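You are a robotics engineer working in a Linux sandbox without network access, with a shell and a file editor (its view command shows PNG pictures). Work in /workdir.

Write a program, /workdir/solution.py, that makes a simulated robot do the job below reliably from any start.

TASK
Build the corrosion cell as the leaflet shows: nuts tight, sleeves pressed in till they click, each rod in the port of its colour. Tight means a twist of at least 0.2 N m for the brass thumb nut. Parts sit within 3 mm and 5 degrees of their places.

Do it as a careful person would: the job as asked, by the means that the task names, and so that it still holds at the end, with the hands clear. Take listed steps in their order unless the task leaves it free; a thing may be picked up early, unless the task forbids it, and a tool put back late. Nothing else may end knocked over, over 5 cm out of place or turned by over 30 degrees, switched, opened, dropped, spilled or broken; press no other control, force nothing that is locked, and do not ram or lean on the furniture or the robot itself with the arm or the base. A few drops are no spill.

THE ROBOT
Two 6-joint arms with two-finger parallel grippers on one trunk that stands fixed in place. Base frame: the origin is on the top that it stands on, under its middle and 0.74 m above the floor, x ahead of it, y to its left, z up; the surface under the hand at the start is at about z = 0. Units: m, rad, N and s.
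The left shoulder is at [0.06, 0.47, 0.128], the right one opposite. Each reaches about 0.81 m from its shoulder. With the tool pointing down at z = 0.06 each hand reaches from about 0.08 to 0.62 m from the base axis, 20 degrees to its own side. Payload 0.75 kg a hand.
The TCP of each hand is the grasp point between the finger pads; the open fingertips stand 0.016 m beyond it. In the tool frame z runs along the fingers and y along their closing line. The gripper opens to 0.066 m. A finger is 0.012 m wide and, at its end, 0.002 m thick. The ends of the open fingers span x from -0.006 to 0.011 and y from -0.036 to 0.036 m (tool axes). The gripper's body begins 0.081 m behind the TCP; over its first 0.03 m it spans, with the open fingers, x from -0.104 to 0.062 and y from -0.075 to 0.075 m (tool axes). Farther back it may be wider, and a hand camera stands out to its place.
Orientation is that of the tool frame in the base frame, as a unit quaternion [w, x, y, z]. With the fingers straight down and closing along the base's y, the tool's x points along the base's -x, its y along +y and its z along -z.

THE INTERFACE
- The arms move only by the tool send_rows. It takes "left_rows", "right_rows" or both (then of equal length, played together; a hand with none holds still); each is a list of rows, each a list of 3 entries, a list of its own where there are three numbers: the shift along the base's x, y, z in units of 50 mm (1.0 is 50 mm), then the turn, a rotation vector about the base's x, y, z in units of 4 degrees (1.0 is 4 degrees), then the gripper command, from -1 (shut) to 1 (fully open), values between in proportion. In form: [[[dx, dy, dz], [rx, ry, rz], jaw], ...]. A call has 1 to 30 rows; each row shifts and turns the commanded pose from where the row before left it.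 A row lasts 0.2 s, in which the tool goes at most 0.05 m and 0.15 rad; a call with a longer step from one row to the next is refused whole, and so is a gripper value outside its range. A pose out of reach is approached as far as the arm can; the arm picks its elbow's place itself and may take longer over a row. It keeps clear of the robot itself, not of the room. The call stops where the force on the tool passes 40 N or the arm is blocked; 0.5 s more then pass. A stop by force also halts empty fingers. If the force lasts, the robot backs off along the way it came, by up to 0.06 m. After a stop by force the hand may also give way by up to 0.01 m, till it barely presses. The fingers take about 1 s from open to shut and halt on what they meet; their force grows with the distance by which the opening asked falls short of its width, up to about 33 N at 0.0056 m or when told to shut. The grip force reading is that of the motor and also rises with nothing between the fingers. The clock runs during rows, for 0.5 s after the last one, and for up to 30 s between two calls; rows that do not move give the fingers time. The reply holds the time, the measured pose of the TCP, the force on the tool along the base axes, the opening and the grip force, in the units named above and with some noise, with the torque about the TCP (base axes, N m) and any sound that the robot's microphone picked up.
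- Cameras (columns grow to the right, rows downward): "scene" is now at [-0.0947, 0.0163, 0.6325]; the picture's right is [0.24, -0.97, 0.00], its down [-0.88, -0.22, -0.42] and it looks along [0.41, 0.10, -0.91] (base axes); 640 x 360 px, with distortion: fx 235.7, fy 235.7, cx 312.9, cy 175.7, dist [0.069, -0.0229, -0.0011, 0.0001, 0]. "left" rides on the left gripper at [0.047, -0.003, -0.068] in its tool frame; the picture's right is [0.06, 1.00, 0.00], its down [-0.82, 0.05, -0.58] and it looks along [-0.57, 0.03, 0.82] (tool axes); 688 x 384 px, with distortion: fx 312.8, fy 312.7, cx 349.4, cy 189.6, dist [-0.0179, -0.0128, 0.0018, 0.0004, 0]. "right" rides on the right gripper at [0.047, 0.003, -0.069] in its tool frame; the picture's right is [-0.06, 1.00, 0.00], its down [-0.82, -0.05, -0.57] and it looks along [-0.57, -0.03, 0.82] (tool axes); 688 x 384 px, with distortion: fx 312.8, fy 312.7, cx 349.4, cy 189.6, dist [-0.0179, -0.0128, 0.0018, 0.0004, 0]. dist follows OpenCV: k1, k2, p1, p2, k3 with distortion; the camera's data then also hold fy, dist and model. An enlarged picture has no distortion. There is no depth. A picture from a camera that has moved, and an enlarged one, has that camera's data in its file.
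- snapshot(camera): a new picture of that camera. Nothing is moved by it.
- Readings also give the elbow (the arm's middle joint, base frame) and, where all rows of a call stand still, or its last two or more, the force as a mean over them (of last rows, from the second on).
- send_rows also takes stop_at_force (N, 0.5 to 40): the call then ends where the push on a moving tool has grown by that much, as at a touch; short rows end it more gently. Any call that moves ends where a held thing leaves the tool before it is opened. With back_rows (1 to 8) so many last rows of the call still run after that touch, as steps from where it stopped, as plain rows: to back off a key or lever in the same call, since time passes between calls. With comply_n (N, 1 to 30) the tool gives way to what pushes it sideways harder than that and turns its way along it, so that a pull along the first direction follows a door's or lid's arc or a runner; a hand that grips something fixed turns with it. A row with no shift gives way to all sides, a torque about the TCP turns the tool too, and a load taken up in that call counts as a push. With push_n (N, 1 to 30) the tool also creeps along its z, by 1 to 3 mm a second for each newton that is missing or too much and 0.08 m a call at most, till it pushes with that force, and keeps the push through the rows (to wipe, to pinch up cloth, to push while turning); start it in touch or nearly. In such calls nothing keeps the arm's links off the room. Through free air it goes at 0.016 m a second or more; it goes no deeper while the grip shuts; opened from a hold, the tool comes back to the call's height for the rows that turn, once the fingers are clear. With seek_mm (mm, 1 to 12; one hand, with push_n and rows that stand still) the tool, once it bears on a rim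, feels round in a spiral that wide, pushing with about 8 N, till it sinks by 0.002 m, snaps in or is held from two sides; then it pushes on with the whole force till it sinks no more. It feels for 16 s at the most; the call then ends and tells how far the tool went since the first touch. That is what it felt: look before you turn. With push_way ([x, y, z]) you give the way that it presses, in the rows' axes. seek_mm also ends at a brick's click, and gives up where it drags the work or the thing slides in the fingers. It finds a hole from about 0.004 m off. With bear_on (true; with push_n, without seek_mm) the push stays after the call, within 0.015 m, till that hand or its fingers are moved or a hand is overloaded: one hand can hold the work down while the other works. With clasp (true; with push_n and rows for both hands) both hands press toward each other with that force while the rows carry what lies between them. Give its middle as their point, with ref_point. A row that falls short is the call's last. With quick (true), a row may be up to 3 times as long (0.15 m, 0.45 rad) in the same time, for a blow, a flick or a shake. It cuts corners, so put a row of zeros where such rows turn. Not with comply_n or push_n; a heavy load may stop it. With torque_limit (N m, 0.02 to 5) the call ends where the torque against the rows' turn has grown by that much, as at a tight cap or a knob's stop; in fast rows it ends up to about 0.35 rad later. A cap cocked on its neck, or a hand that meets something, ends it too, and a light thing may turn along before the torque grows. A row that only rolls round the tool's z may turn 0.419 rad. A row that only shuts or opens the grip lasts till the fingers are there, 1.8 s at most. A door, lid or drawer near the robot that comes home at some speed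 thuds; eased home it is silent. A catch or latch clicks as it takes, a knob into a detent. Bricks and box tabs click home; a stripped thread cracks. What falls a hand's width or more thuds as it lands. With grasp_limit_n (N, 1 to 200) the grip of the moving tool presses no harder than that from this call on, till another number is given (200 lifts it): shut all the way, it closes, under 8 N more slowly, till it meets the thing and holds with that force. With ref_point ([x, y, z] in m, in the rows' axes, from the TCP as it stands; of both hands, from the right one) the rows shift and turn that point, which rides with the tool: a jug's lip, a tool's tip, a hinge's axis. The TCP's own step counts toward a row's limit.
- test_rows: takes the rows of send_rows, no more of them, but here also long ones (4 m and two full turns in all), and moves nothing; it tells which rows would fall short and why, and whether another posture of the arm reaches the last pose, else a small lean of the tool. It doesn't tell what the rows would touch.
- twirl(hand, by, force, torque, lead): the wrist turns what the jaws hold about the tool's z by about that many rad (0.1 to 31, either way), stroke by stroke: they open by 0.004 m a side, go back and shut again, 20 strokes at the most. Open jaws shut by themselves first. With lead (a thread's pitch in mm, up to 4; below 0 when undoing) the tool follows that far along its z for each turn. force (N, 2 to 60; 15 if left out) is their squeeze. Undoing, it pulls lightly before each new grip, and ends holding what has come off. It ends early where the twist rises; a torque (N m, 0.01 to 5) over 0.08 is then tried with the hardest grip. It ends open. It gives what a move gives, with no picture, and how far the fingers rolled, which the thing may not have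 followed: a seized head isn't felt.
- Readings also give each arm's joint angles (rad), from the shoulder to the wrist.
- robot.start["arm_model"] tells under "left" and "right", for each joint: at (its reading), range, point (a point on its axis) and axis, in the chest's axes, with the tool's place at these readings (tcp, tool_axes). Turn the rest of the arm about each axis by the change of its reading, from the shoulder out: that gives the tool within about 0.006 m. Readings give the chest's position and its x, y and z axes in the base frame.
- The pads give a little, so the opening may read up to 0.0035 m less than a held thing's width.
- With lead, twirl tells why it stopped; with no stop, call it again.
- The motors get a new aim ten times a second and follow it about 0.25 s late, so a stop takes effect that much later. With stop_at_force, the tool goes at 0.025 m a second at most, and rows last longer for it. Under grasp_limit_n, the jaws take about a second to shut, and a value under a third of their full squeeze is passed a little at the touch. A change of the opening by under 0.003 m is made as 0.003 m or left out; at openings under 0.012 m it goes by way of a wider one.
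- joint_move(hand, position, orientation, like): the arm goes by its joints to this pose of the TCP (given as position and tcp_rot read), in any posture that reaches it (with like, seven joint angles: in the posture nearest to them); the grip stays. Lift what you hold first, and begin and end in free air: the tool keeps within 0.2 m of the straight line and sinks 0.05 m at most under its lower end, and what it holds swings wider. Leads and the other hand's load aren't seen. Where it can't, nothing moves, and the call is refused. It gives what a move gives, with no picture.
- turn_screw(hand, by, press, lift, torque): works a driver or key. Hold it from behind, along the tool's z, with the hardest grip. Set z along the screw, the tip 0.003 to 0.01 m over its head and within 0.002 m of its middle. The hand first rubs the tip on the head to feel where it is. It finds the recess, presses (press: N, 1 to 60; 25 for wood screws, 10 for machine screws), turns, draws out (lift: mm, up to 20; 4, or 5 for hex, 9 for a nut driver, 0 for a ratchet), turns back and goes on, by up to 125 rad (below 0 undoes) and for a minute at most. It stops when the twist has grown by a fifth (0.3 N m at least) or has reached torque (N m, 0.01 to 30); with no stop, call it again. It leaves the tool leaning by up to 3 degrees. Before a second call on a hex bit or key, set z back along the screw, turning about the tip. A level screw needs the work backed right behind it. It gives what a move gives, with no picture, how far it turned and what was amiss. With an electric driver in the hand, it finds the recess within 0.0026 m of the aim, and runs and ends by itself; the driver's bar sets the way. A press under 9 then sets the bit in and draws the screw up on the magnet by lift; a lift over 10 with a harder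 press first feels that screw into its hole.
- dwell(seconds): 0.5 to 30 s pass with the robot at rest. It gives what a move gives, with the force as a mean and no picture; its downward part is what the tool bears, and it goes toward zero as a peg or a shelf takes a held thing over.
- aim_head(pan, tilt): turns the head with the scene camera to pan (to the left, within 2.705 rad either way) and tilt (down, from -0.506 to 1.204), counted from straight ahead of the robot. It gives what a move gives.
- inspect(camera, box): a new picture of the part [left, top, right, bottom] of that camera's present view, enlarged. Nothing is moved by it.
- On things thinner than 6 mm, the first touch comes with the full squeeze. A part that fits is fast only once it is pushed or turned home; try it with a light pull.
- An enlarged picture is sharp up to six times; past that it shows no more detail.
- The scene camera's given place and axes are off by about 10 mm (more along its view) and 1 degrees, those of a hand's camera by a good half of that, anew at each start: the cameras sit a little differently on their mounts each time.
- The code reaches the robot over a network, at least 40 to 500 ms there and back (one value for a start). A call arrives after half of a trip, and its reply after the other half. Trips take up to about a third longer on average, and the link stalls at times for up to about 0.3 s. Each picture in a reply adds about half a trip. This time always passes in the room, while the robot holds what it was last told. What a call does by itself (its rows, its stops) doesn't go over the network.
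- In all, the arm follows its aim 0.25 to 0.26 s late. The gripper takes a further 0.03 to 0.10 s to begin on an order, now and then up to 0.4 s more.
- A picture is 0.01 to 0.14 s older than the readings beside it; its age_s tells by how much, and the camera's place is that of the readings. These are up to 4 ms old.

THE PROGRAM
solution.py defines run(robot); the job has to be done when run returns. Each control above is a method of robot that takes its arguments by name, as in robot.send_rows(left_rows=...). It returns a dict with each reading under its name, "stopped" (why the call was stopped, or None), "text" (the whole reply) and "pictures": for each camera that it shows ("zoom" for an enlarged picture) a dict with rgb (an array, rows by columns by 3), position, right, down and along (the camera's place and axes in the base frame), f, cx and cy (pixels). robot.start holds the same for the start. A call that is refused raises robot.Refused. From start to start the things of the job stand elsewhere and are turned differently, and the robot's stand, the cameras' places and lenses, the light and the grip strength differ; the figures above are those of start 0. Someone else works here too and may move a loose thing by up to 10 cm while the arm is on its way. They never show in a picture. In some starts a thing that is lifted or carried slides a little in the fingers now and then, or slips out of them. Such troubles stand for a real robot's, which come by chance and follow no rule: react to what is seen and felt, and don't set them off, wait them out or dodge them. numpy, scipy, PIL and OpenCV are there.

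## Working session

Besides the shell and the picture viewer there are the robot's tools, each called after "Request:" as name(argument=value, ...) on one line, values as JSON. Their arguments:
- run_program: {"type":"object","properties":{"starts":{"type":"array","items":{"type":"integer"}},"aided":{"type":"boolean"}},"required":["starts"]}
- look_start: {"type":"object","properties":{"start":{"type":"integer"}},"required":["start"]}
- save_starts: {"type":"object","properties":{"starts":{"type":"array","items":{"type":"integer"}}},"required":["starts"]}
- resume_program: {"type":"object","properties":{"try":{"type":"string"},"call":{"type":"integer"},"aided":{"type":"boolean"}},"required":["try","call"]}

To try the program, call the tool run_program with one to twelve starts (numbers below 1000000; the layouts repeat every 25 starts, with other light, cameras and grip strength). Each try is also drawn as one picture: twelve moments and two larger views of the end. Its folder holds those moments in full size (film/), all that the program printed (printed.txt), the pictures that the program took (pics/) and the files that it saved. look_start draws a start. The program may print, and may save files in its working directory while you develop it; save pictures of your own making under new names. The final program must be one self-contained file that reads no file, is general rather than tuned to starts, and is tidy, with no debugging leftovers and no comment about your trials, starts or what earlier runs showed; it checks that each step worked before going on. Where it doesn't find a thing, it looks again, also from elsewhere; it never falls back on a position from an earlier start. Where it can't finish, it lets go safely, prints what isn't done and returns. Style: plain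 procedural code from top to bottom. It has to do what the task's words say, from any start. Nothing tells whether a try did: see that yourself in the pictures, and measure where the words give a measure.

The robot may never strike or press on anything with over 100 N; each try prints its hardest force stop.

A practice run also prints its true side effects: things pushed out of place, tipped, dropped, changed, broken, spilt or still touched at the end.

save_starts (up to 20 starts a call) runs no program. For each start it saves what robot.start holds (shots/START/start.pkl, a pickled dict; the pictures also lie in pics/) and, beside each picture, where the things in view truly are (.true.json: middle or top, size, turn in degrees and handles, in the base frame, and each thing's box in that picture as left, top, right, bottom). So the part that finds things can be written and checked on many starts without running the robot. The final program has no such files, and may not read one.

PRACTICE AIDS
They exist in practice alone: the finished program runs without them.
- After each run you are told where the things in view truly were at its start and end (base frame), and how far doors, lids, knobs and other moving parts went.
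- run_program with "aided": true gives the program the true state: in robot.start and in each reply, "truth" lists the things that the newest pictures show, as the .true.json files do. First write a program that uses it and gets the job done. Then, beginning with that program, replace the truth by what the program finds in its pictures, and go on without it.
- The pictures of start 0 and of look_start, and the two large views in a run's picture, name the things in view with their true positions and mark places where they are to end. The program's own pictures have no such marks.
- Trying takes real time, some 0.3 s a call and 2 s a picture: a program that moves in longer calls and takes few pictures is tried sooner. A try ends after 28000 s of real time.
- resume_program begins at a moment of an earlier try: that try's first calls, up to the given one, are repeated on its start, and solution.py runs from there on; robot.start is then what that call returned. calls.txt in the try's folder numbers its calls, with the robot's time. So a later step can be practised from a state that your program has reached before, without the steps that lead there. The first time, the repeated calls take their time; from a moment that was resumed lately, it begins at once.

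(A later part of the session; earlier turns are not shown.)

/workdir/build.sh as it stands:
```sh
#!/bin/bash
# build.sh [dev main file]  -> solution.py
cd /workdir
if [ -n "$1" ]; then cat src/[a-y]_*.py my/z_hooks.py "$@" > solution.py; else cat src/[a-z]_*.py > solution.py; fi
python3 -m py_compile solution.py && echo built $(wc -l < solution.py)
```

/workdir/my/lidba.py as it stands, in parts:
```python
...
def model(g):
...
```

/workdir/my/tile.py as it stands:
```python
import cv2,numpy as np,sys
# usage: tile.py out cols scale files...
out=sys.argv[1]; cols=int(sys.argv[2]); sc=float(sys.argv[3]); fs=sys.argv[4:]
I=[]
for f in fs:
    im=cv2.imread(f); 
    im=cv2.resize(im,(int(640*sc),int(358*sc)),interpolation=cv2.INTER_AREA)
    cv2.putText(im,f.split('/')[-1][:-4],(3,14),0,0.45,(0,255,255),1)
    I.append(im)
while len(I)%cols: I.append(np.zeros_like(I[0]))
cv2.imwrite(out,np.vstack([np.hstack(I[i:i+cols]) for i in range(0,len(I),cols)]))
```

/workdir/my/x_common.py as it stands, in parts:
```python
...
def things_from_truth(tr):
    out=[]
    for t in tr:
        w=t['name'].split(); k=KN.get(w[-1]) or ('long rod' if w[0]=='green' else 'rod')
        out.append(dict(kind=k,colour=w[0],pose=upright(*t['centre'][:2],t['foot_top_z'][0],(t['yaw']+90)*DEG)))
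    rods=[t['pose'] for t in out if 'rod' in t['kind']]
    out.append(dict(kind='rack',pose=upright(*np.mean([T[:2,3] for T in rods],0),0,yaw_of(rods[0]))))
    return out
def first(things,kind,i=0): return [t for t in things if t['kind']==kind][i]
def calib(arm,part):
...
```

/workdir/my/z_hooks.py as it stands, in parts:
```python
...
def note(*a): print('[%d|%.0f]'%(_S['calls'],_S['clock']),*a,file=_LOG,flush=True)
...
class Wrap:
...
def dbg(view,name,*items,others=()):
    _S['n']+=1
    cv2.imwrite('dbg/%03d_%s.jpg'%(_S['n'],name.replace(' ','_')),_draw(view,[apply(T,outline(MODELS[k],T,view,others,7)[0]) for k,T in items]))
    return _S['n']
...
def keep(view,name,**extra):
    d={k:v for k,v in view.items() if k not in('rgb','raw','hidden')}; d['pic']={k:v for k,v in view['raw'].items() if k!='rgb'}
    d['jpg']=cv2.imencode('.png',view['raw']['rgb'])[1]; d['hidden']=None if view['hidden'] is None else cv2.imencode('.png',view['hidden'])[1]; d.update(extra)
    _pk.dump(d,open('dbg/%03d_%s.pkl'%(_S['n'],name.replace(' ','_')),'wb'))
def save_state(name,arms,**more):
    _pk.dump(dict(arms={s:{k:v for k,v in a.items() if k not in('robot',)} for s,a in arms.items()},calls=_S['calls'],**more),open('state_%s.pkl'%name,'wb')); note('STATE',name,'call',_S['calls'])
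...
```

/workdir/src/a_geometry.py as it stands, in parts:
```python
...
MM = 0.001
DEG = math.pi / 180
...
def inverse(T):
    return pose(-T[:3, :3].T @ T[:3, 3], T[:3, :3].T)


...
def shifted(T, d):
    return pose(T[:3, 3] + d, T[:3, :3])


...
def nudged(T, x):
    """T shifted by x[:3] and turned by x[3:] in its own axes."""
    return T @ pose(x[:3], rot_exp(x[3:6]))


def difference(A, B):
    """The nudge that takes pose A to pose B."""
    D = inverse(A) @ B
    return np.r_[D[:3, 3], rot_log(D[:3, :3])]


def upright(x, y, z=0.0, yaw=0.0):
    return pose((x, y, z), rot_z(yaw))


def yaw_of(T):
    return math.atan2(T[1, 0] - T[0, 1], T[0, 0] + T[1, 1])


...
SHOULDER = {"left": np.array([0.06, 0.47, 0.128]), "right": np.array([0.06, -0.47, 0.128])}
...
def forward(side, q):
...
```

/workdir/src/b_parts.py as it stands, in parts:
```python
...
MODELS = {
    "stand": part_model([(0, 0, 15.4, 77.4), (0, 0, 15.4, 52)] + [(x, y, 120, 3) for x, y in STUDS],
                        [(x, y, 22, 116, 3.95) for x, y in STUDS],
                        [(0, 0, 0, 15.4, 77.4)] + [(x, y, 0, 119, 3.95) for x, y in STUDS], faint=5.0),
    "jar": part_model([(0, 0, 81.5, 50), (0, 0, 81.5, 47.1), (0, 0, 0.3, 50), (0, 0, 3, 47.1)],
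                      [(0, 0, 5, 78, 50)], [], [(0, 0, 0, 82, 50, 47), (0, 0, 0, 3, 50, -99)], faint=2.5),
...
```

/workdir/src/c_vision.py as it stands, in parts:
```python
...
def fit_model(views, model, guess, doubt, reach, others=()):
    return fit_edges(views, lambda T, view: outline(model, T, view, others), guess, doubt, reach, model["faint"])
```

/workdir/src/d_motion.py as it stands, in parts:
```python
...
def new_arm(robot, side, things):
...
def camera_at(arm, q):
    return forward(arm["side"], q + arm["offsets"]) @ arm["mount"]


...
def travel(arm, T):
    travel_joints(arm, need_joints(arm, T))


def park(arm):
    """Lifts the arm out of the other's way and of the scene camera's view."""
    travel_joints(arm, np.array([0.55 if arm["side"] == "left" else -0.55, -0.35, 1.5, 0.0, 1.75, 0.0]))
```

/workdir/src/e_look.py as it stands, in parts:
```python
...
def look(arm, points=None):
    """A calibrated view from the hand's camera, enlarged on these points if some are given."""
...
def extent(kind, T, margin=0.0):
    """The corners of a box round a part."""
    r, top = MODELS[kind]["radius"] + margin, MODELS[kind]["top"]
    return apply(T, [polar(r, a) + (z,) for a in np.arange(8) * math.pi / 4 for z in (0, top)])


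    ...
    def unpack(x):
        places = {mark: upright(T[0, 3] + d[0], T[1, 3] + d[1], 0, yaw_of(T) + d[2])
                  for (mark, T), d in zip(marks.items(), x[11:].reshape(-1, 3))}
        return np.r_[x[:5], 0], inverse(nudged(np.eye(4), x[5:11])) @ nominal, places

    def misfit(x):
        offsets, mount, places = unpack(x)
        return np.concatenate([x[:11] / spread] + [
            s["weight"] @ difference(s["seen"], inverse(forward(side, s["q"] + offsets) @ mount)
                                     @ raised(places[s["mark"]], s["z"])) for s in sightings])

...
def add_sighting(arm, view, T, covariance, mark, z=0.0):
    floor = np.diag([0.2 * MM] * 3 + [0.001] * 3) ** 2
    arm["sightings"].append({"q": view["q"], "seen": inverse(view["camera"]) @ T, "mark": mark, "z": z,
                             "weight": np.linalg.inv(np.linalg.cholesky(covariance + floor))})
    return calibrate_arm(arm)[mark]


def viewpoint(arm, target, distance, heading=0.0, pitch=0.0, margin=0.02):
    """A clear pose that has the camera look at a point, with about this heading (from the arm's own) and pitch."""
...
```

```bash
cd /workdir && cat src/e_look.py my/z_hooks.py my/x_common.py my/x1.py my/dev.py
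```

```text
# ---------------------------------------------------------------- the hand cameras

UPRIGHT = 0.004                 # how far, in rad, a standing part may seem to lean to a calibrated camera
LOOK = np.array([-0.31, 0.0, 0.951])    # the line of sight, in the tool's axes, that stays clear of the fingers


def finger_mask(view, hand, opening):
    mask = np.zeros(view["size"][::-1], np.uint8)
    for s in (1, -1):
        corners = [(x * MM, s * (y * MM + opening / 2), (16 - h) * MM) for h in (0, 20, 40, 58)
                   for x in finger_section(h)[:2] for y in finger_section(h)[2:]]
        pixels = np.clip(project(view, apply(hand, corners)), -4000, 4000)
        cv2.fillConvexPoly(mask, cv2.convexHull(pixels.astype(np.int32)), 1)
    return cv2.dilate(mask, np.ones((3, 3), np.uint8), iterations=2 + int(view["f"][0] / 300))


def zoom_box(view, points, least):
    """The box of a camera's whole picture that holds these points, at least `least` pixels wide."""
    pixels = np.clip(project(view, points), 0, view["size"])
    shape = view["size"] / view["size"][0]
    span = min(view["size"][0], max(least, *((np.ptp(pixels, axis=0) + 16) / shape))) * shape
    corner = np.clip((pixels.min(0) + pixels.max(0) - span) / 2, 0, view["size"] - span)
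    return [int(v) for v in (*corner, *(corner + span))]


def look(arm, points=None):
    """A calibrated view from the hand's camera, enlarged on these points if some are given."""
    side, robot = arm["side"], arm["robot"]
    box = None
    if points is not None:
        box = zoom_box(make_view(robot.start["pictures"][side], camera_at(arm, arm["q"])), points, 120)
    if box is None or box[2] - box[0] > 600:
        picture = robot.snapshot(camera=side)["pictures"][side]
    else:
        picture = robot.inspect(camera=side, box=box)["pictures"]["zoom"]
    q = backward(side, given_pose(picture) @ inverse(CAMERA_MOUNT[side]))
    if q is not None and abs(q - arm["q"]).max() < 0.03:
        arm["q"] = q
    view = make_view(picture, camera_at(arm, arm["q"]))
    view["q"] = arm["q"]
    view["hidden"] = finger_mask(view, hand_at(arm), arm["width"])
    return view


def extent(kind, T, margin=0.0):
    """The corners of a box round a part."""
    r, top = MODELS[kind]["radius"] + margin, MODELS[kind]["top"]
    return apply(T, [polar(r, a) + (z,) for a in np.arange(8) * math.pi / 4 for z in (0, top)])


def finger_edges(opening):
    t = np.linspace(0.08, 0.95, 16)[:, None]
    lines = [(edge + (0, opening / 2, 0)) * (1, s, 1) for s in (1, -1) for edge in FINGER_EDGES]
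    return (np.vstack([a + (b - a) * t for a, b in lines]),
            np.vstack([np.tile((b - a) / length(b - a), (len(t), 1)) for a, b in lines]))


def calibrate_fingers(arm):
    """Finds the fingers in the hand's own camera, which sits differently on its mount each time."""
    side, views = arm["side"], []
    for opening in (0.02, FULL_OPENING):
        set_opening(arm, opening)
        picture = arm["robot"].inspect(camera=side, box=[170, 90, 530, 290])["pictures"]["zoom"]
        views.append(dict(make_view(picture, CAMERA_MOUNT[side]), edges=finger_edges(arm["width"])))
    guesses = [pose(CAMERA_MOUNT[side][:3, :3] @ (u, v, 0)) for u in (0, -0.007, 0.007) for v in (0, -0.007, 0.007)]
    T, share, _ = max((fit_edges(views, lambda T, view: view["edges"], guess, [0.007] * 3 + [0.012] * 3, 0.006, 12)
                       for guess in guesses), key=lambda fit: fit[1])
    if share < 0.6:
        return False
    arm["hand"] = inverse(CAMERA_MOUNT[side]) @ T
    arm["mount"] = inverse(arm["hand"])
    return True


def calibrate_arm(arm):
    """Fits the joints' offsets and the camera's mount to all sightings of large parts so far."""
    side, sightings = arm["side"], arm["sightings"]
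    marks = {s["mark"]: camera_at(arm, s["q"]) @ s["seen"] for s in sightings}
    nominal = inverse(arm["hand"])
    spread = np.array([0.006] * 5 + [0.004] * 3 + [0.04] * 3)

    def unpack(x):
        places = {mark: upright(T[0, 3] + d[0], T[1, 3] + d[1], 0, yaw_of(T) + d[2])
                  for (mark, T), d in zip(marks.items(), x[11:].reshape(-1, 3))}
        return np.r_[x[:5], 0], inverse(nudged(np.eye(4), x[5:11])) @ nominal, places

    def misfit(x):
        offsets, mount, places = unpack(x)
        return np.concatenate([x[:11] / spread] + [
            s["weight"] @ difference(s["seen"], inverse(forward(side, s["q"] + offsets) @ mount)
                                     @ raised(places[s["mark"]], s["z"])) for s in sightings])

    first = np.r_[arm["offsets"][:5], difference(np.eye(4), nominal @ inverse(arm["mount"])), np.zeros(3 * len(marks))]
    fit = least_squares(misfit, first, loss="soft_l1", f_scale=2.0, x_scale=0.001, max_nfev=25)
    arm["offsets"], arm["mount"], places = unpack(fit.x)
    return places


def add_sighting(arm, view, T, covariance, mark, z=0.0):
    floor = np.diag([0.2 * MM] * 3 + [0.001] * 3) ** 2
    arm["sightings"].append({"q": view["q"], "seen": inverse(view["camera"]) @ T, "mark": mark, "z": z,
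                             "weight": np.linalg.inv(np.linalg.cholesky(covariance + floor))})
    return calibrate_arm(arm)[mark]


def viewpoint(arm, target, distance, heading=0.0, pitch=0.0, margin=0.02):
    """A clear pose that has the camera look at a point, with about this heading (from the arm's own) and pitch."""
    side, balls, around = arm["side"], balls_of(arm), obstacles(arm["things"], [arm["load"]])
    wishes = [(abs(turn) + 2.5 * abs(lean) + 12 * far, turn, lean, far)
              for turn in np.arange(-9, 9) * 20 * DEG for lean in np.arange(-3, 5) * 10 * DEG for far in (0, 0.04, 0.09)]
    best = None
    for cost, turn, lean, far in sorted(wishes):
        if best is not None and cost >= best[0]:
            break
        R = tool_axes(bearing(side, target) + heading + turn, pitch + lean)
        T = pose(target - R @ (LOOK * (distance + far) + CAMERA_MOUNT[side][:3, 3]), R)
        q = joints_for(arm, T)
        if q is not None and (best is None or cost + strain(q) < best[0]):
            if clearance(side, q, T, balls, around) > margin:
                best = (cost + strain(q), T)
    if best is None:
        raise Trouble("the %s arm finds no place to look from" % side)
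    return best[1]


def screens(things, part):
    """The things near a part that may hide some of it."""
    return [(MODELS[t["kind"]]["solids"], t["pose"]) for t in things
            if t is not part and t["kind"] in MODELS and t["pose"] is not None and apart(t["pose"], part["pose"]) < 0.2]


# ---- development hooks (not part of the final program)
import os as _os, pickle as _pk, time as _time, functools as _ft, traceback as _tb
np.set_printoptions(precision=2,suppress=True,linewidth=200)
_LOG=open('log.txt','w'); _os.makedirs('dbg',exist_ok=True)
_S={'calls':0,'clock':0,'n':0,'t0':_time.time(),'truth':None}
def note(*a): print('[%d|%.0f]'%(_S['calls'],_S['clock']),*a,file=_LOG,flush=True)
def fmt(T): return '(%.1f %.1f %.1f | tilt %.1f %.1f yaw %.1f)'%(*(T[:3,3]*1000),T[0,2]/DEG,T[1,2]/DEG,yaw_of(T)/DEG)
class Wrap:
    def __init__(s,rb): s.rb=rb; s.start=rb.start; s.Refused=rb.Refused
    def __getattr__(s,name):
        def call(**k):
            r=getattr(s.rb,name)(**k); _S['calls']+=1; _S['clock']=r.get('clock',_S['clock'])
            if r.get('truth'): _S['truth']=r['truth']
            opts={a:b for a,b in k.items() if not a.endswith('_rows')}
            extra=[l for l in r['text'].split('\n') if not l.startswith(('clock','left_','right_','chest','head pan','left joints allow','right joints allow','taken')) and 'times; it has' not in l]
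            if name not in('snapshot','inspect') and (opts or r['stopped'] or extra):
                h=k.get('hand') or ('left' if 'left_rows' in k else 'right')
                note('   >',name,opts,'F',r.get(h+'_ft_force'),'w',r.get(h+'_gripper_width'),'|',' / '.join(extra)[:420])
            return r
        return call
def _draw(view,P):
    im=np.ascontiguousarray((255*(np.clip(view['rgb'][:,:,::-1],0,255)/255)**0.8).astype(np.uint8))
    for k,pts in enumerate(P):
        for u in project(view,pts):
            if abs(u).max()<3000: cv2.circle(im,tuple(int(v) for v in u*8),7,[(255,0,255),(0,255,255),(255,255,0)][k%3],-1,cv2.LINE_AA,3)
    return im
def dbg(view,name,*items,others=()):
    _S['n']+=1
    cv2.imwrite('dbg/%03d_%s.jpg'%(_S['n'],name.replace(' ','_')),_draw(view,[apply(T,outline(MODELS[k],T,view,others,7)[0]) for k,T in items]))
    return _S['n']
_make_view=make_view
def make_view(picture,camera):
    v=_make_view(picture,camera); v['raw']=picture; return v
def keep(view,name,**extra):
    d={k:v for k,v in view.items() if k not in('rgb','raw','hidden')}; d['pic']={k:v for k,v in view['raw'].items() if k!='rgb'}
    d['jpg']=cv2.imencode('.png',view['raw']['rgb'])[1]; d['hidden']=None if view['hidden'] is None else cv2.imencode('.png',view['hidden'])[1]; d.update(extra)
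    _pk.dump(d,open('dbg/%03d_%s.pkl'%(_S['n'],name.replace(' ','_')),'wb'))
def save_state(name,arms,**more):
    _pk.dump(dict(arms={s:{k:v for k,v in a.items() if k not in('robot',)} for s,a in arms.items()},calls=_S['calls'],**more),open('state_%s.pkl'%name,'wb')); note('STATE',name,'call',_S['calls'])
def load_state(path,robot):
    d=_pk.load(open(path,'rb')); _S['calls']=d['calls']
    st=_pk.load(open('/workdir/shots/0/start.pkl','rb'))
    robot.start=dict(robot.start,pictures=st['pictures'])
    for a in d['arms'].values(): a['robot']=robot
    return d
KN={'stand':'stand','jar':'jar','gasket':'gasket','lid':'lid','nut':'nut','sleeve':'sleeve'}
def things_from_truth(tr):
    out=[]
    for t in tr:
        w=t['name'].split(); k=KN.get(w[-1]) or ('long rod' if w[0]=='green' else 'rod')
        out.append(dict(kind=k,colour=w[0],pose=upright(*t['centre'][:2],t['foot_top_z'][0],(t['yaw']+90)*DEG)))
    rods=[t['pose'] for t in out if 'rod' in t['kind']]
    out.append(dict(kind='rack',pose=upright(*np.mean([T[:2,3] for T in rods],0),0,yaw_of(rods[0]))))
    return out
def first(things,kind,i=0): return [t for t in things if t['kind']==kind][i]
def calib(arm,part):
    kind=part['kind']; model=MODELS[kind]
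    for i,(hd,pitch) in enumerate([(0,0),(1.7,0.1),(0,0.4),(-1.7,-0.15),(-2.6,-0.3)]):
        travel(arm,viewpoint(arm,part['pose'][:3,3]+(0,0,model['middle']*0.6),0.24 if kind=='lid' else 0.29,hd,pitch,0.03))
        if i==0: note('fingers',calibrate_fingers(arm),fmt(CAMERA_MOUNT[arm['side']]@arm['hand']))
        v=look(arm,extent(kind,part['pose'],0.025 if i==0 else 0.01))
        gs=[shifted(part['pose'],(a,b,0)) for a in (-.012,0,.012) for b in (-.012,0,.012)] if i<2 else [part['pose']]
        T,share,cov=max((fit_model([v],model,g,[.01,.01,.008,.05,.05,.08],0.008) for g in gs),key=lambda f:f[1])
        T,share,cov=fit_model([v],model,T,[.01,.01,.008,.05,.05,.08],0.002)
        n=dbg(v,'cal_'+kind,(kind,T)); keep(v,'cal_'+kind,T=T)
        part['pose']=add_sighting(arm,v,T,cov,kind)
        note('cal',n,fmt(T),'%.2f'%share,'->',fmt(part['pose']),'off',arm['offsets']*1e3,'tool',fmt(arm['mount']@arm['hand']))
exec(open('/workdir/my/x_common.py').read())
def run(robot):
    robot=Wrap(robot); things=things_from_truth(robot.start['truth'])
    things.append(dict(kind='leaflet',pose=upright(0.44,0,0)))
    arms={s:new_arm(robot,s,things) for s in SHOULDER}; L,R=arms['left'],arms['right']
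    park(L); park(R); robot.aim_head(pan=0,tilt=1.0); robot.snapshot(camera='scene')
    calib(R,first(things,'stand'))
    for kind,i in (('nut',0),('sleeve',0),('long rod',0)):
        part=first(things,kind,i); top=MODELS[kind]['top']
        for hd,pitch,d in ((0,0,0.13),(0.3,0.7,0.13),(1.5,0.4,0.13)):
            try: travel(R,viewpoint(R,part['pose'][:3,3]+(0,0,top*0.7),d+top*0.6,hd,pitch,0.012))
            except Trouble as e: note(e); continue
            v=look(R,extent(kind,part['pose'],0.006)); T,share,cov=fit_model([v],MODELS[kind],part['pose'],[.004,.004,.001,.004,.004,0],0.004)
            note(kind,dbg(v,kind,(kind,T)),fmt(T),'%.2f'%share,fmt(part['pose'])); keep(v,kind,T=T)
    park(R)
    calib(L,first(things,'lid'))
    save_state('cal',arms)
import sys,pickle,glob,os
for f in sorted(glob.glob('/workdir/src/[a-y]_*.py')): exec(compile(open(f).read(),f,'exec'))
np.set_printoptions(precision=2,suppress=True,linewidth=200)
def draw(view,items,sc=1,gamma=1.0):
    im=(255*(np.clip(view['rgb'][:,:,::-1],0,255)/255)**gamma).astype(np.uint8); im=cv2.resize(im,None,fx=sc,fy=sc,interpolation=cv2.INTER_CUBIC)
    for k,it in enumerate(items):
        P=apply(it[1],outline(it[0],it[1],view,it[2] if len(it)>2 else (),spacing=6)[0]) if isinstance(it,tuple) else it
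        for u in project(view,P):
            if abs(u).max()<3000: cv2.circle(im,tuple(int(v) for v in ((u+0.5)*sc-0.5)*8),6,[(255,0,255),(0,255,255),(255,255,0)][k%3],-1,cv2.LINE_AA,3)
    return im
def sheet(I,cols,name='/workdir/my/a.png',size=None):
    size=size or I[0].shape[1::-1]; I=[cv2.resize(i,size,interpolation=cv2.INTER_AREA) for i in I]
    while len(I)%cols: I.append(np.zeros_like(I[0]))
    cv2.imwrite(name,np.vstack([np.hstack(I[i:i+cols]) for i in range(0,len(I),cols)]))
```

```bash
cd /workdir && python3 - <<'EOF'
import re
s=open('src/e_look.py').read()
old=s[s.index("    first = np.r_[arm"):s.index("    return places\n")]
new='''    x = np.r_[arm["offsets"][:5], difference(np.eye(4), nominal @ inverse(arm["mount"])), np.zeros(3 * len(marks))]
    arm["offsets"], arm["mount"], places = unpack(robust_fit(misfit, x, 11))
'''
s=s.replace(old,new)
s=s.replace('''def calibrate_arm(arm):''','''def robust_fit(misfit, x, priors):
    """Gauss-Newton steps on residuals in units of their spread; large ones, but for the priors, count less."""
    for _ in range(3):
        r = misfit(x)
        J = np.stack([(misfit(x + 1e-5 * e) - r) / 1e-5 for e in np.eye(len(x))], 1)
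        w = np.ones(len(r))
        for _ in range(5):
            step = np.linalg.lstsq(J * w[:, None], -r * w, rcond=None)[0]
            w[priors:] = (1 + ((r + J @ step)[priors:] / 2.5) ** 2) ** -0.5
        x = x + step
    return x


def calibrate_arm(arm):''')
open('src/e_look.py','w').write(s)
EOF
sed -i '/^from scipy.optimize import least_squares/d' src/a_geometry.py
cat > my/t1.py <<'EOF'
exec(open('/workdir/my/dev.py').read())
import time
def fmt(T): return '(%.1f %.1f %.1f | tilt %.1f %.1f yaw %.1f)'%(*(T[:3,3]*1000),T[0,2]/DEG,T[1,2]/DEG,yaw_of(T)/DEG)
for run in ('009_start4','009_start13'):
    d=pickle.load(open('/workdir/runs/%s/state_cal.pkl'%run,'rb'))
    for s,arm in d['arms'].items():
        t=time.time(); pl=calibrate_arm(arm); t=time.time()-t
        print(run,s,'%.2fs'%t,arm['offsets']*1e3,fmt(arm['mount']@arm['hand']),{k:fmt(v) for k,v in pl.items()})
        for g in arm['sightings']:
            T=camera_at(arm,g['q'])@g['seen']; print('    ',fmt(T), g['weight']@difference(T,pl[g['mark']]))
    print([ (t['kind'],fmt(t['pose'])) for t in arm['things'] if t['kind'] in('lid','stand')])
EOF
python3 my/t1.py; cat runs/009_start4/log.txt | cut -c1-220 | head -60; ls runs/009_start4/dbg
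```

```text
009_start4 left 0.04s [ 0.   -0.94 10.62 37.65 28.45  0.  ] (2.5 0.1 -4.4 | tilt 0.3 -0.0 yaw -2.3) {'lid': '(279.2 362.5 0.0 | tilt 0.0 0.0 yaw 133.1)'}
     (279.2 362.5 0.1 | tilt 0.1 0.1 yaw 133.2) [ 0.05  0.06 -0.37 -0.64 -0.24 -0.93]
     (279.2 362.6 -0.3 | tilt 0.1 0.2 yaw 133.1) [-0.43  0.32  0.81 -1.51 -0.55  0.01]
     (279.1 362.4 -0.0 | tilt -0.0 -0.0 yaw 133.1) [-0.07 -0.64  0.19  0.26  0.01  0.5 ]
     (279.3 362.4 0.0 | tilt 0.1 0.2 yaw 133.1) [ 0.77 -0.04 -0.07 -0.82 -0.23  0.17]
     (279.1 362.6 0.1 | tilt 0.1 0.2 yaw 133.1) [-0.41  0.12 -0.49 -0.79 -0.16  0.12]
009_start4 right 0.04s [  0.     0.16  -2.59 -11.2  -10.34   0.  ] (0.8 0.0 0.6 | tilt 0.3 -0.0 yaw 2.4) {'stand': '(245.4 -29.2 0.0 | tilt 0.0 0.0 yaw -1.8)'}
     (245.3 -29.2 -0.3 | tilt 0.0 -0.1 yaw -1.8) [ 0.46 -0.19  0.79 -0.35 -0.27 -0.26]
     (245.2 -29.1 0.1 | tilt -0.0 -0.0 yaw -1.8) [ 0.62 -0.3  -0.5  -0.18  0.25  0.23]
     (245.5 -29.5 0.2 | tilt 0.0 0.1 yaw -1.8) [-0.37  1.02 -0.26  0.48 -0.39 -0.02]
     (245.4 -29.3 -0.1 | tilt -0.0 0.0 yaw -1.8) [0.11 0.2  0.22 0.18 0.12 0.1 ]
     (245.6 -29.2 0.2 | tilt -0.0 0.0 yaw -1.8) [-0.71 -0.31 -0.42  0.39 -0.08 -0.03]
[('stand', '(241.0 -33.6 0.0 | tilt 0.0 0.0 yaw 0.7)'), ('lid', '(278.7 344.1 0.0 | tilt 0.0 0.0 yaw 131.0)')]
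009_start13 left 0.04s [  0.    -1.31  -1.03 -54.77   9.45   0.  ] (1.6 -0.0 0.7 | tilt 0.1 0.0 yaw -1.9) {'lid': '(366.9 344.1 0.0 | tilt 0.0 0.0 yaw 43.9)'}
     (366.9 344.2 -0.2 | tilt -0.8 -0.4 yaw 43.9) [-0.4  -0.36  0.55  0.92  3.52  0.1 ]
     (367.2 344.0 0.1 | tilt -0.7 -0.8 yaw 43.9) [-0.79  1.27 -0.17 -0.46  5.27 -0.51]
     (370.1 344.3 -2.8 | tilt 1.9 2.5 yaw 39.7) [ -8.27  -0.39   0.26  -2.27 -12.11  14.26]
     (366.5 344.2 -0.1 | tilt -0.4 -0.3 yaw 43.9) [ 0.53 -1.62  0.28  0.18  2.15  0.04]
     (366.9 343.8 0.3 | tilt -0.2 -0.5 yaw 43.8) [ 0.92  0.95 -1.13 -0.84  1.59  0.11]
009_start13 right 0.04s [  0.     0.64  -7.67 -35.26  19.35   0.  ] (0.7 -0.0 0.8 | tilt 0.3 0.2 yaw -1.6) {'stand': '(333.7 -3.4 0.0 | tilt 0.0 0.0 yaw -0.7)'}
     (333.9 -3.1 -0.4 | tilt -0.0 -0.1 yaw -0.6) [-0.67 -0.99  0.74 -0.47 -0.27 -0.83]
     (333.6 -3.3 0.2 | tilt -0.0 -0.1 yaw -0.7) [ 0.34 -0.04 -0.59 -0.59  0.19 -0.02]
     (333.6 -3.6 0.1 | tilt 0.0 0.0 yaw -0.8) [ 0.34  0.86  0.23 -0.12 -0.28  1.12]
     (333.9 -3.3 0.3 | tilt -0.0 -0.0 yaw -0.7) [-0.83 -0.3  -0.63 -0.16 -0.15 -0.15]
     (333.5 -3.3 -0.3 | tilt 0.0 -0.0 yaw -0.7) [ 0.8  -0.11  0.76 -0.38  0.19 -0.08]
[('stand', '(321.3 7.5 0.0 | tilt 0.0 0.0 yaw -1.9)'), ('lid', '(376.0 358.6 0.0 | tilt 0.0 0.0 yaw 41.1)')]
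[3|8]    > aim_head {'pan': 0, 'tilt': 1.0} F [0.5, -0.4, 3.5] w 0.066 | 
[9|19] fingers True (-4.3 1.6 1.3 | tilt 0.5 -0.1 yaw -0.5)
[10|19] cal 1 (237.4 -30.2 -0.7 | tilt 0.8 0.2 yaw 0.8) 0.94 -> (237.4 -30.2 0.0 | tilt 0.0 0.0 yaw 0.8) off [ 0. -0. -0.  0. -0.  0.] tool (-0.0 0.0 0.0 | tilt 0.0 -0.0 yaw 0.0)
[12|26] cal 2 (236.3 -32.7 1.6 | tilt 1.1 -0.0 yaw 0.9) 0.92 -> (236.3 -32.7 0.0 | tilt 0.0 0.0 yaw 0.9) off [ 0. -0.  0.  0.  0.  0.] tool (0.0 0.0 0.0 | tilt 0.0 -0.0 yaw 0.0)
[14|32] cal 3 (238.6 -31.1 -1.9 | tilt -0.0 0.7 yaw 0.4) 0.95 -> (238.6 -31.1 0.0 | tilt 0.0 0.0 yaw 0.4) off [-0. -0. -0. -0. -0.  0.] tool (0.0 -0.0 0.0 | tilt 0.0 -0.0 yaw 0.0)
[16|38] cal 4 (241.2 -31.6 -0.1 | tilt 0.5 0.3 yaw 0.9) 0.95 -> (241.2 -31.6 0.0 | tilt 0.0 0.0 yaw 0.9) off [-0. -0. -0. -0. -0.  0.] tool (0.0 -0.0 0.0 | tilt 0.0 -0.0 yaw 0.0)
[18|42] cal 5 (241.0 -33.6 -0.6 | tilt 0.1 0.6 yaw 0.7) 0.94 -> (241.0 -33.6 0.0 | tilt 0.0 0.0 yaw 0.7) off [-0. -0. -0. -0. -0.  0.] tool (0.0 -0.0 0.0 | tilt 0.0 -0.0 yaw 0.0)
[20|48] nut 6 (308.3 -188.2 1.6 | tilt 0.1 -0.0 yaw -60.0) 0.85 (309.0 -187.0 0.0 | tilt 0.0 0.0 yaw -60.0)
[22|53] nut 7 (309.0 -188.1 0.9 | tilt -0.0 -0.0 yaw -60.0) 0.68 (309.0 -187.0 0.0 | tilt 0.0 0.0 yaw -60.0)
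[24|58] nut 8 (307.9 -188.9 1.1 | tilt 0.1 -0.0 yaw -60.0) 0.79 (309.0 -187.0 0.0 | tilt 0.0 0.0 yaw -60.0)
[26|64] sleeve 9 (127.0 -79.8 0.2 | tilt -0.0 -0.0 yaw -171.0) 0.65 (126.0 -77.0 0.0 | tilt 0.0 0.0 yaw -171.0)
[28|68] sleeve 10 (127.6 -80.3 1.1 | tilt -0.1 -0.0 yaw -171.0) 0.54 (126.0 -77.0 0.0 | tilt 0.0 0.0 yaw -171.0)
[30|74] sleeve 11 (123.6 -78.7 1.5 | tilt -0.1 0.0 yaw -171.0) 0.50 (126.0 -77.0 0.0 | tilt 0.0 0.0 yaw -171.0)
[32|82] long rod 12 (385.0 -200.8 5.3 | tilt 0.0 -0.1 yaw 1.0) 0.59 (388.0 -201.0 6.0 | tilt 0.0 0.0 yaw 1.0)
[34|86] long rod 13 (385.1 -201.7 5.6 | tilt -0.2 0.1 yaw 1.0) 0.64 (388.0 -201.0 6.0 | tilt 0.0 0.0 yaw 1.0)
[36|91] long rod 14 (384.5 -200.2 5.7 | tilt -0.1 -0.1 yaw 1.0) 0.60 (388.0 -201.0 6.0 | tilt 0.0 0.0 yaw 1.0)
[43|108] fingers True (-3.9 -0.1 13.1 | tilt 0.2 -0.3 yaw 0.3)
[44|108] cal 15 (288.7 341.6 0.3 | tilt -1.2 3.1 yaw 131.3) 1.00 -> (288.7 341.6 0.0 | tilt 0.0 0.0 yaw 131.3) off [0. 0. 0. 0. 0. 0.] tool (-0.0 -0.0 0.0 | tilt 0.0 0.0 yaw 0.0)
[46|115] cal 16 (282.7 346.4 -4.9 | tilt 0.2 2.8 yaw 131.2) 1.00 -> (282.7 346.4 0.0 | tilt 0.0 0.0 yaw 131.2) off [0. 0. 0. 0. 0. 0.] tool (-0.0 -0.0 0.0 | tilt 0.0 0.0 yaw 0.0)
[48|121] cal 17 (280.5 342.8 0.0 | tilt 0.2 2.1 yaw 130.8) 0.98 -> (280.5 342.8 0.0 | tilt 0.0 0.0 yaw 130.8) off [-0.  0.  0. -0.  0.  0.] tool (-0.0 -0.0 0.0 | tilt 0.0 0.0 yaw 0.0)
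[50|128] cal 18 (280.4 341.3 -3.4 | tilt 0.2 3.3 yaw 131.1) 1.00 -> (280.4 341.3 0.0 | tilt 0.0 0.0 yaw 131.1) off [-0.  0.  0. -0.  0.  0.] tool (-0.0 -0.0 0.0 | tilt 0.0 0.0 yaw 0.0)
[52|132] cal 19 (278.7 344.1 -2.4 | tilt 0.4 2.6 yaw 131.0) 1.00 -> (278.7 344.1 0.0 | tilt 0.0 0.0 yaw 131.0) off [-0.  0.  0. -0.  0.  0.] tool (-0.0 -0.0 0.0 | tilt 0.0 0.0 yaw 0.0)
[52|132] STATE cal call 52
001_cal_stand.jpg
001_cal_stand.pkl
002_cal_stand.jpg
002_cal_stand.pkl
003_cal_stand.jpg
003_cal_stand.pkl
004_cal_stand.jpg
004_cal_stand.pkl
005_cal_stand.jpg
005_cal_stand.pkl
006_nut.jpg
006_nut.pkl
007_nut.jpg
007_nut.pkl
008_nut.jpg
008_nut.pkl
009_sleeve.jpg
009_sleeve.pkl
010_sleeve.jpg
010_sleeve.pkl
011_sleeve.jpg
011_sleeve.pkl
012_long_rod.jpg
012_long_rod.pkl
013_long_rod.jpg
013_long_rod.pkl
014_long_rod.jpg
014_long_rod.pkl
015_cal_lid.jpg
015_cal_lid.pkl
016_cal_lid.jpg
016_cal_lid.pkl
017_cal_lid.jpg
017_cal_lid.pkl
018_cal_lid.jpg
018_cal_lid.pkl
019_cal_lid.jpg
019_cal_lid.pkl
```

```bash
cd /workdir && sed -i 's/spread = np.array(\[0.006\] \* 5 + \[0.004\] \* 3 + \[0.04\] \* 3)/spread = np.array([0.006, 0.008, 0.01, 0.04, 0.04] + [0.003] * 3 + [0.012, 0.012, 0.04])/' src/e_look.py && python3 my/t1.py; python3 - <<'EOF'
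import json
for s in (4,13):
    t=json.load(open('/workdir/shots/%d/pics/000_scene.true.json'%s)) if False else None
import glob
for s in (4,13):
    f=glob.glob('/workdir/shots/%d/**/*scene*.true.json'%s,recursive=True)[0]
    t=json.load(open(f)); t=t if isinstance(t,list) else t.get('things',t)
    print([(x['name'],x['centre'],x['yaw']) for x in t if x['name'].split()[-1] in('lid','stand')])
EOF
python3 my/tile.py my/a.png 3 0.75 runs/009_start4/dbg/0{06,07,08,09,10,11,12,13,14}*.jpg
```

```text
009_start4 left 0.03s [ 0.   -0.33  9.39 39.04 31.13  0.  ] (2.6 -0.1 -4.1 | tilt 0.3 -0.1 yaw -2.8) {'lid': '(279.2 363.2 0.0 | tilt 0.0 0.0 yaw 133.6)'}
     (279.0 363.3 0.0 | tilt 0.1 0.0 yaw 133.7) [-0.55 -0.36  0.12 -0.39  0.18 -0.75]
     (279.2 363.3 -0.2 | tilt 0.1 0.0 yaw 133.6) [-0.45  0.16  0.53 -0.6  -0.09  0.05]
     (279.3 363.1 0.0 | tilt -0.0 0.0 yaw 133.5) [ 0.63 -0.03 -0.33 -0.02 -0.09  0.4 ]
     (279.3 363.2 0.1 | tilt 0.1 0.1 yaw 133.6) [ 0.47  0.06 -0.18 -0.52 -0.02  0.12]
     (279.2 363.3 0.1 | tilt 0.2 0.2 yaw 133.6) [-0.21  0.02 -0.45 -0.84 -0.04  0.1 ]
009_start4 right 0.02s [  0.     0.19  -2.2  -11.56 -11.02   0.  ] (0.8 0.1 0.5 | tilt 0.3 -0.0 yaw 2.5) {'stand': '(245.6 -29.2 0.0 | tilt 0.0 0.0 yaw -1.9)'}
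     (245.5 -29.1 -0.3 | tilt 0.0 -0.1 yaw -1.8) [ 0.36 -0.25  0.76 -0.35 -0.08 -0.29]
     (245.5 -29.1 0.0 | tilt -0.0 -0.0 yaw -1.9) [ 0.48 -0.42 -0.33 -0.1   0.45  0.31]
     (245.6 -29.5 0.2 | tilt 0.0 0.1 yaw -1.8) [-0.19  1.14 -0.28  0.32 -0.34 -0.12]
     (245.6 -29.2 -0.1 | tilt -0.0 0.0 yaw -1.9) [0.04 0.14 0.25 0.19 0.24 0.13]
     (245.8 -29.1 0.2 | tilt -0.0 0.0 yaw -1.9) [-0.72 -0.18 -0.39  0.29 -0.04 -0.03]
[('stand', '(241.0 -33.6 0.0 | tilt 0.0 0.0 yaw 0.7)'), ('lid', '(278.7 344.1 0.0 | tilt 0.0 0.0 yaw 131.0)')]
009_start13 left 0.03s [ -0.    -2.12   1.48 -65.8   12.11   0.  ] (1.2 -0.3 -0.1 | tilt 0.4 0.0 yaw -2.6) {'lid': '(363.4 341.6 0.0 | tilt 0.0 0.0 yaw 44.7)'}
     (363.4 341.5 -0.0 | tilt -0.1 -0.0 yaw 44.7) [ 0.09  0.27  0.02  0.04  0.23 -0.27]
     (363.4 341.5 -0.1 | tilt -0.2 -0.1 yaw 44.6) [ 0.24  0.23  0.31  0.03  1.12 -0.05]
     (367.1 341.9 -3.1 | tilt 2.6 3.2 yaw 40.4) [ -9.7   -0.76  -0.21  -2.96 -15.63  13.1 ]
     (363.2 341.6 0.1 | tilt -0.0 -0.1 yaw 44.7) [ 0.44 -0.63 -0.52  0.01  0.17 -0.  ]
     (363.4 341.6 -0.0 | tilt 0.1 0.1 yaw 44.6) [-0.07  0.14  0.13 -0.06 -0.38  0.02]
009_start13 right 0.03s [  0.     0.25  -8.39 -36.67  20.83   0.  ] (0.7 0.0 1.1 | tilt 0.3 0.2 yaw -1.4) {'stand': '(334.0 -3.9 0.0 | tilt 0.0 0.0 yaw -0.9)'}
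     (334.2 -3.7 -0.4 | tilt -0.0 -0.0 yaw -0.8) [-0.75 -0.51  0.67 -0.22  0.02 -0.62]
     (333.9 -4.0 0.2 | tilt -0.0 0.0 yaw -0.9) [ 0.44  0.48 -0.44 -0.02  0.45  0.01]
     (334.0 -4.0 0.1 | tilt 0.1 0.0 yaw -1.0) [ 0.1   0.39 -0.11  0.17 -0.53  0.82]
     (334.2 -3.9 0.3 | tilt -0.0 0.0 yaw -0.9) [-0.86 -0.09 -0.64  0.31  0.12 -0.13]
     (333.9 -3.8 -0.2 | tilt -0.0 0.0 yaw -0.9) [ 0.72 -0.08  0.67  0.06  0.4  -0.09]
[('stand', '(321.3 7.5 0.0 | tilt 0.0 0.0 yaw -1.9)'), ('lid', '(376.0 358.6 0.0 | tilt 0.0 0.0 yaw 41.1)')]
[('cell stand', [0.242, -0.028, 0.06], -92.0), ('white cell lid', [0.286, 0.358, 0.014], 43.0)]
[('cell stand', [0.33, 0.0, 0.06], -90.0), ('white cell lid', [0.369, 0.351, 0.014], -45.0)]
```

View /workdir/my/a.png

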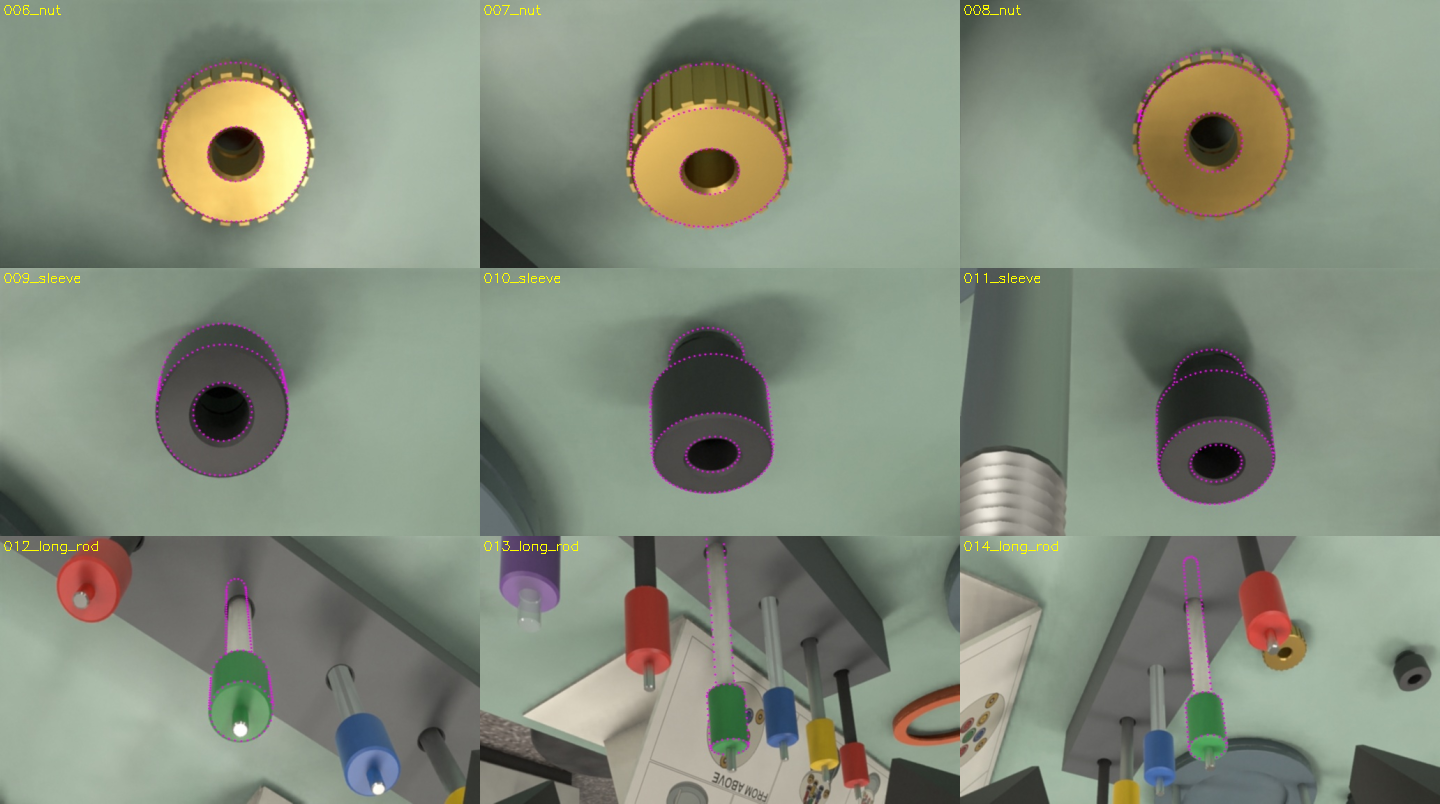

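```bash
cd /workdir && sed -i 's/spread = np.array(\[0.006, 0.008, 0.01, 0.04, 0.04\]/spread = np.array([0.015, 0.03, 0.03, 0.04, 0.04]/' src/e_look.py && python3 my/t1.py | grep -v '^    '; python3 - <<'EOF'
import pickle,numpy as np
exec(open('/workdir/my/dev.py').read())
# fit with the true mark position fixed
def fmt(T): return '(%.1f %.1f %.1f | tilt %.1f %.1f yaw %.1f)'%(*(T[:3,3]*1000),T[0,2]/DEG,T[1,2]/DEG,yaw_of(T)/DEG)
TR={('4','right'):(242,-28,-2),('4','left'):(286,358,133),('13','right'):(330,0,0),('13','left'):(369,351,45)}
for r in ('4','13'):
    d=pickle.load(open('/workdir/runs/009_start%s/state_cal.pkl'%r,'rb'))
    for side,arm in d['arms'].items():
        t=TR[r,side]; P=upright(t[0]*MM,t[1]*MM,0,t[2]*DEG); nominal=inverse(arm['hand'])
        S=arm['sightings']
        if (r,side)==('13','left'): S=S[:2]+S[3:]
        spread=np.array([.03]*5+[.003]*3+[.012,.012,.04]+[.0004,.0004,.006])
        def mis(x):
            mount=inverse(nudged(np.eye(4),x[5:11]))@nominal; Q=upright(P[0,3]+x[11],P[1,3]+x[12],0,yaw_of(P)+x[13])
            return np.concatenate([x/spread]+[s['weight']@difference(s['seen'],inverse(forward(side,s['q']+np.r_[x[:5],0])@mount)@Q) for s in S])
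        x=robust_fit(mis,np.zeros(14),14); print(r,side,x*1e3,'rms',np.sqrt((mis(x)[14:]**2).mean()))
EOF
```

```text
009_start4 left 0.05s [ 0.   -0.89 10.33 39.21 30.54  0.  ] (2.6 -0.1 -4.2 | tilt 0.3 -0.1 yaw -2.7) {'lid': '(279.1 363.3 0.0 | tilt 0.0 0.0 yaw 133.6)'}
009_start4 right 0.04s [  0.     0.27  -2.29 -11.55 -10.99   0.  ] (0.8 0.1 0.5 | tilt 0.3 -0.0 yaw 2.5) {'stand': '(245.6 -29.2 0.0 | tilt 0.0 0.0 yaw -1.9)'}
[('stand', '(241.0 -33.6 0.0 | tilt 0.0 0.0 yaw 0.7)'), ('lid', '(278.7 344.1 0.0 | tilt 0.0 0.0 yaw 131.0)')]
009_start13 left 0.05s [ -0.    -2.62   1.95 -65.87  11.94   0.  ] (1.2 -0.3 -0.1 | tilt 0.4 0.0 yaw -2.5) {'lid': '(363.3 341.6 0.0 | tilt 0.0 0.0 yaw 44.6)'}
009_start13 right 0.04s [  0.     0.71  -8.86 -36.61  20.91   0.  ] (0.7 0.0 1.0 | tilt 0.3 0.2 yaw -1.5) {'stand': '(334.0 -3.8 0.0 | tilt 0.0 0.0 yaw -0.9)'}
[('stand', '(321.3 7.5 0.0 | tilt 0.0 0.0 yaw -1.9)'), ('lid', '(376.0 358.6 0.0 | tilt 0.0 0.0 yaw 41.1)')]
4 left [  0.97  21.55 -27.96  35.25  45.94  -1.58   0.06  -1.56   0.07  -8.24  33.76  -0.78   0.38   0.39] rms 2.803513635086266
4 right [  7.99  -0.7   -1.5  -11.92 -11.    -0.81  -0.22  -0.64  -0.56  -4.59 -47.38   0.11   0.09   6.51] rms 0.40649912044121844
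13 left [ 32.35   1.22  -3.49 -64.87  13.07  -0.9   -0.17  -0.27   1.64  -7.21  21.22  -0.18   0.01   2.58] rms 0.4720619239086379
13 right [  9.72   4.03 -11.22 -36.    19.64  -0.74   0.08  -0.25   3.28  -5.68  28.19  -0.2   -0.31  -2.92] rms 0.5391201871485864
```

```bash
cd /workdir && ls runs/009_start4 runs/009_start4/pics | head -70; cat runs/009_start4/*.txt | grep -i -n "lid" | head -20 | cut -c1-300
```

```text
runs/009_start4:
calls.txt
dbg
film
film.png
log.txt
pics
printed.txt
solution.py
state_cal.pkl

runs/009_start4/pics:
000_left.json
000_left.png
000_right.json
000_right.png
000_scene.json
000_scene.png
005_scene.json
005_scene.png
009_zoom.json
009_zoom.png
011_zoom.json
011_zoom.png
012_zoom.json
012_zoom.png
016_zoom.json
016_zoom.png
019_zoom.json
019_zoom.png
022_zoom.json
022_zoom.png
024_zoom.json
024_zoom.png
027_zoom.json
027_zoom.png
029_zoom.json
029_zoom.png
032_zoom.json
032_zoom.png
035_zoom.json
035_zoom.png
037_zoom.json
037_zoom.png
040_zoom.json
040_zoom.png
043_zoom.json
043_zoom.png
045_zoom.json
045_zoom.png
048_zoom.json
048_zoom.png
055_zoom.json
055_zoom.png
057_zoom.json
057_zoom.png
058_zoom.json
058_zoom.png
061_zoom.json
061_zoom.png
064_zoom.json
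064_zoom.png
067_zoom.json
067_zoom.png
069_zoom.json
069_zoom.png
```

```bash
cd /workdir && cat > my/x2.py <<'EOF'
exec(open('/workdir/my/x_common.py').read())
def many(arm,part,n,rng):
    kind=part['kind']; model=MODELS[kind]
    for i in range(n):
        hd=rng.uniform(-3,3); pitch=rng.uniform(-0.3,0.5); d=rng.uniform(0.2,0.36)+(0.04 if kind=='stand' else 0)
        try: travel(arm,viewpoint(arm,part['pose'][:3,3]+(rng.uniform(-.03,.03),rng.uniform(-.03,.03),model['middle']*0.6),d,hd,pitch,0.035))
        except Trouble as e: note(e); continue
        v=look(arm,extent(kind,part['pose'],0.02))
        gs=[shifted(part['pose'],(a,b,0)) for a in (-.012,0,.012) for b in (-.012,0,.012)]
        T,share,cov=max((fit_model([v],model,g,[.01,.01,.008,.05,.05,.08],0.008) for g in gs),key=lambda f:f[1])
        T,share,cov=fit_model([v],model,T,[.01,.01,.008,.05,.05,.08],0.002)
        n=dbg(v,'cal_'+kind,(kind,T)); keep(v,'cal_'+kind,T=T)
        if share>0.7: part['pose']=add_sighting(arm,v,T,cov,kind)
        note('cal',n,fmt(T),'%.2f'%share,'->',fmt(part['pose']),'off',arm['offsets']*1e3,'tool',fmt(arm['mount']@arm['hand']))
def run(robot):
    robot=Wrap(robot); things=things_from_truth(robot.start['truth'])
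    note([(t['kind'],fmt(t['pose'])) for t in things[:4]])
    things.append(dict(kind='leaflet',pose=upright(0.44,0,0)))
    arms={s:new_arm(robot,s,things) for s in SHOULDER}; L,R=arms['left'],arms['right']
    park(L); park(R); rng=np.random.default_rng(1)
    calib(L,first(things,'lid')); many(L,first(things,'lid'),12,rng); many(L,first(things,'stand'),12,rng); park(L)
    calib(R,first(things,'stand')); many(R,first(things,'stand'),14,rng)
    save_state('cal',arms)
EOF
sed -i 's/if i<2 else \[part\[.pose.\]\]/if i<5 else [part["pose"]]/' my/x_common.py; ./build.sh my/x2.py
```

```text
built 868
```

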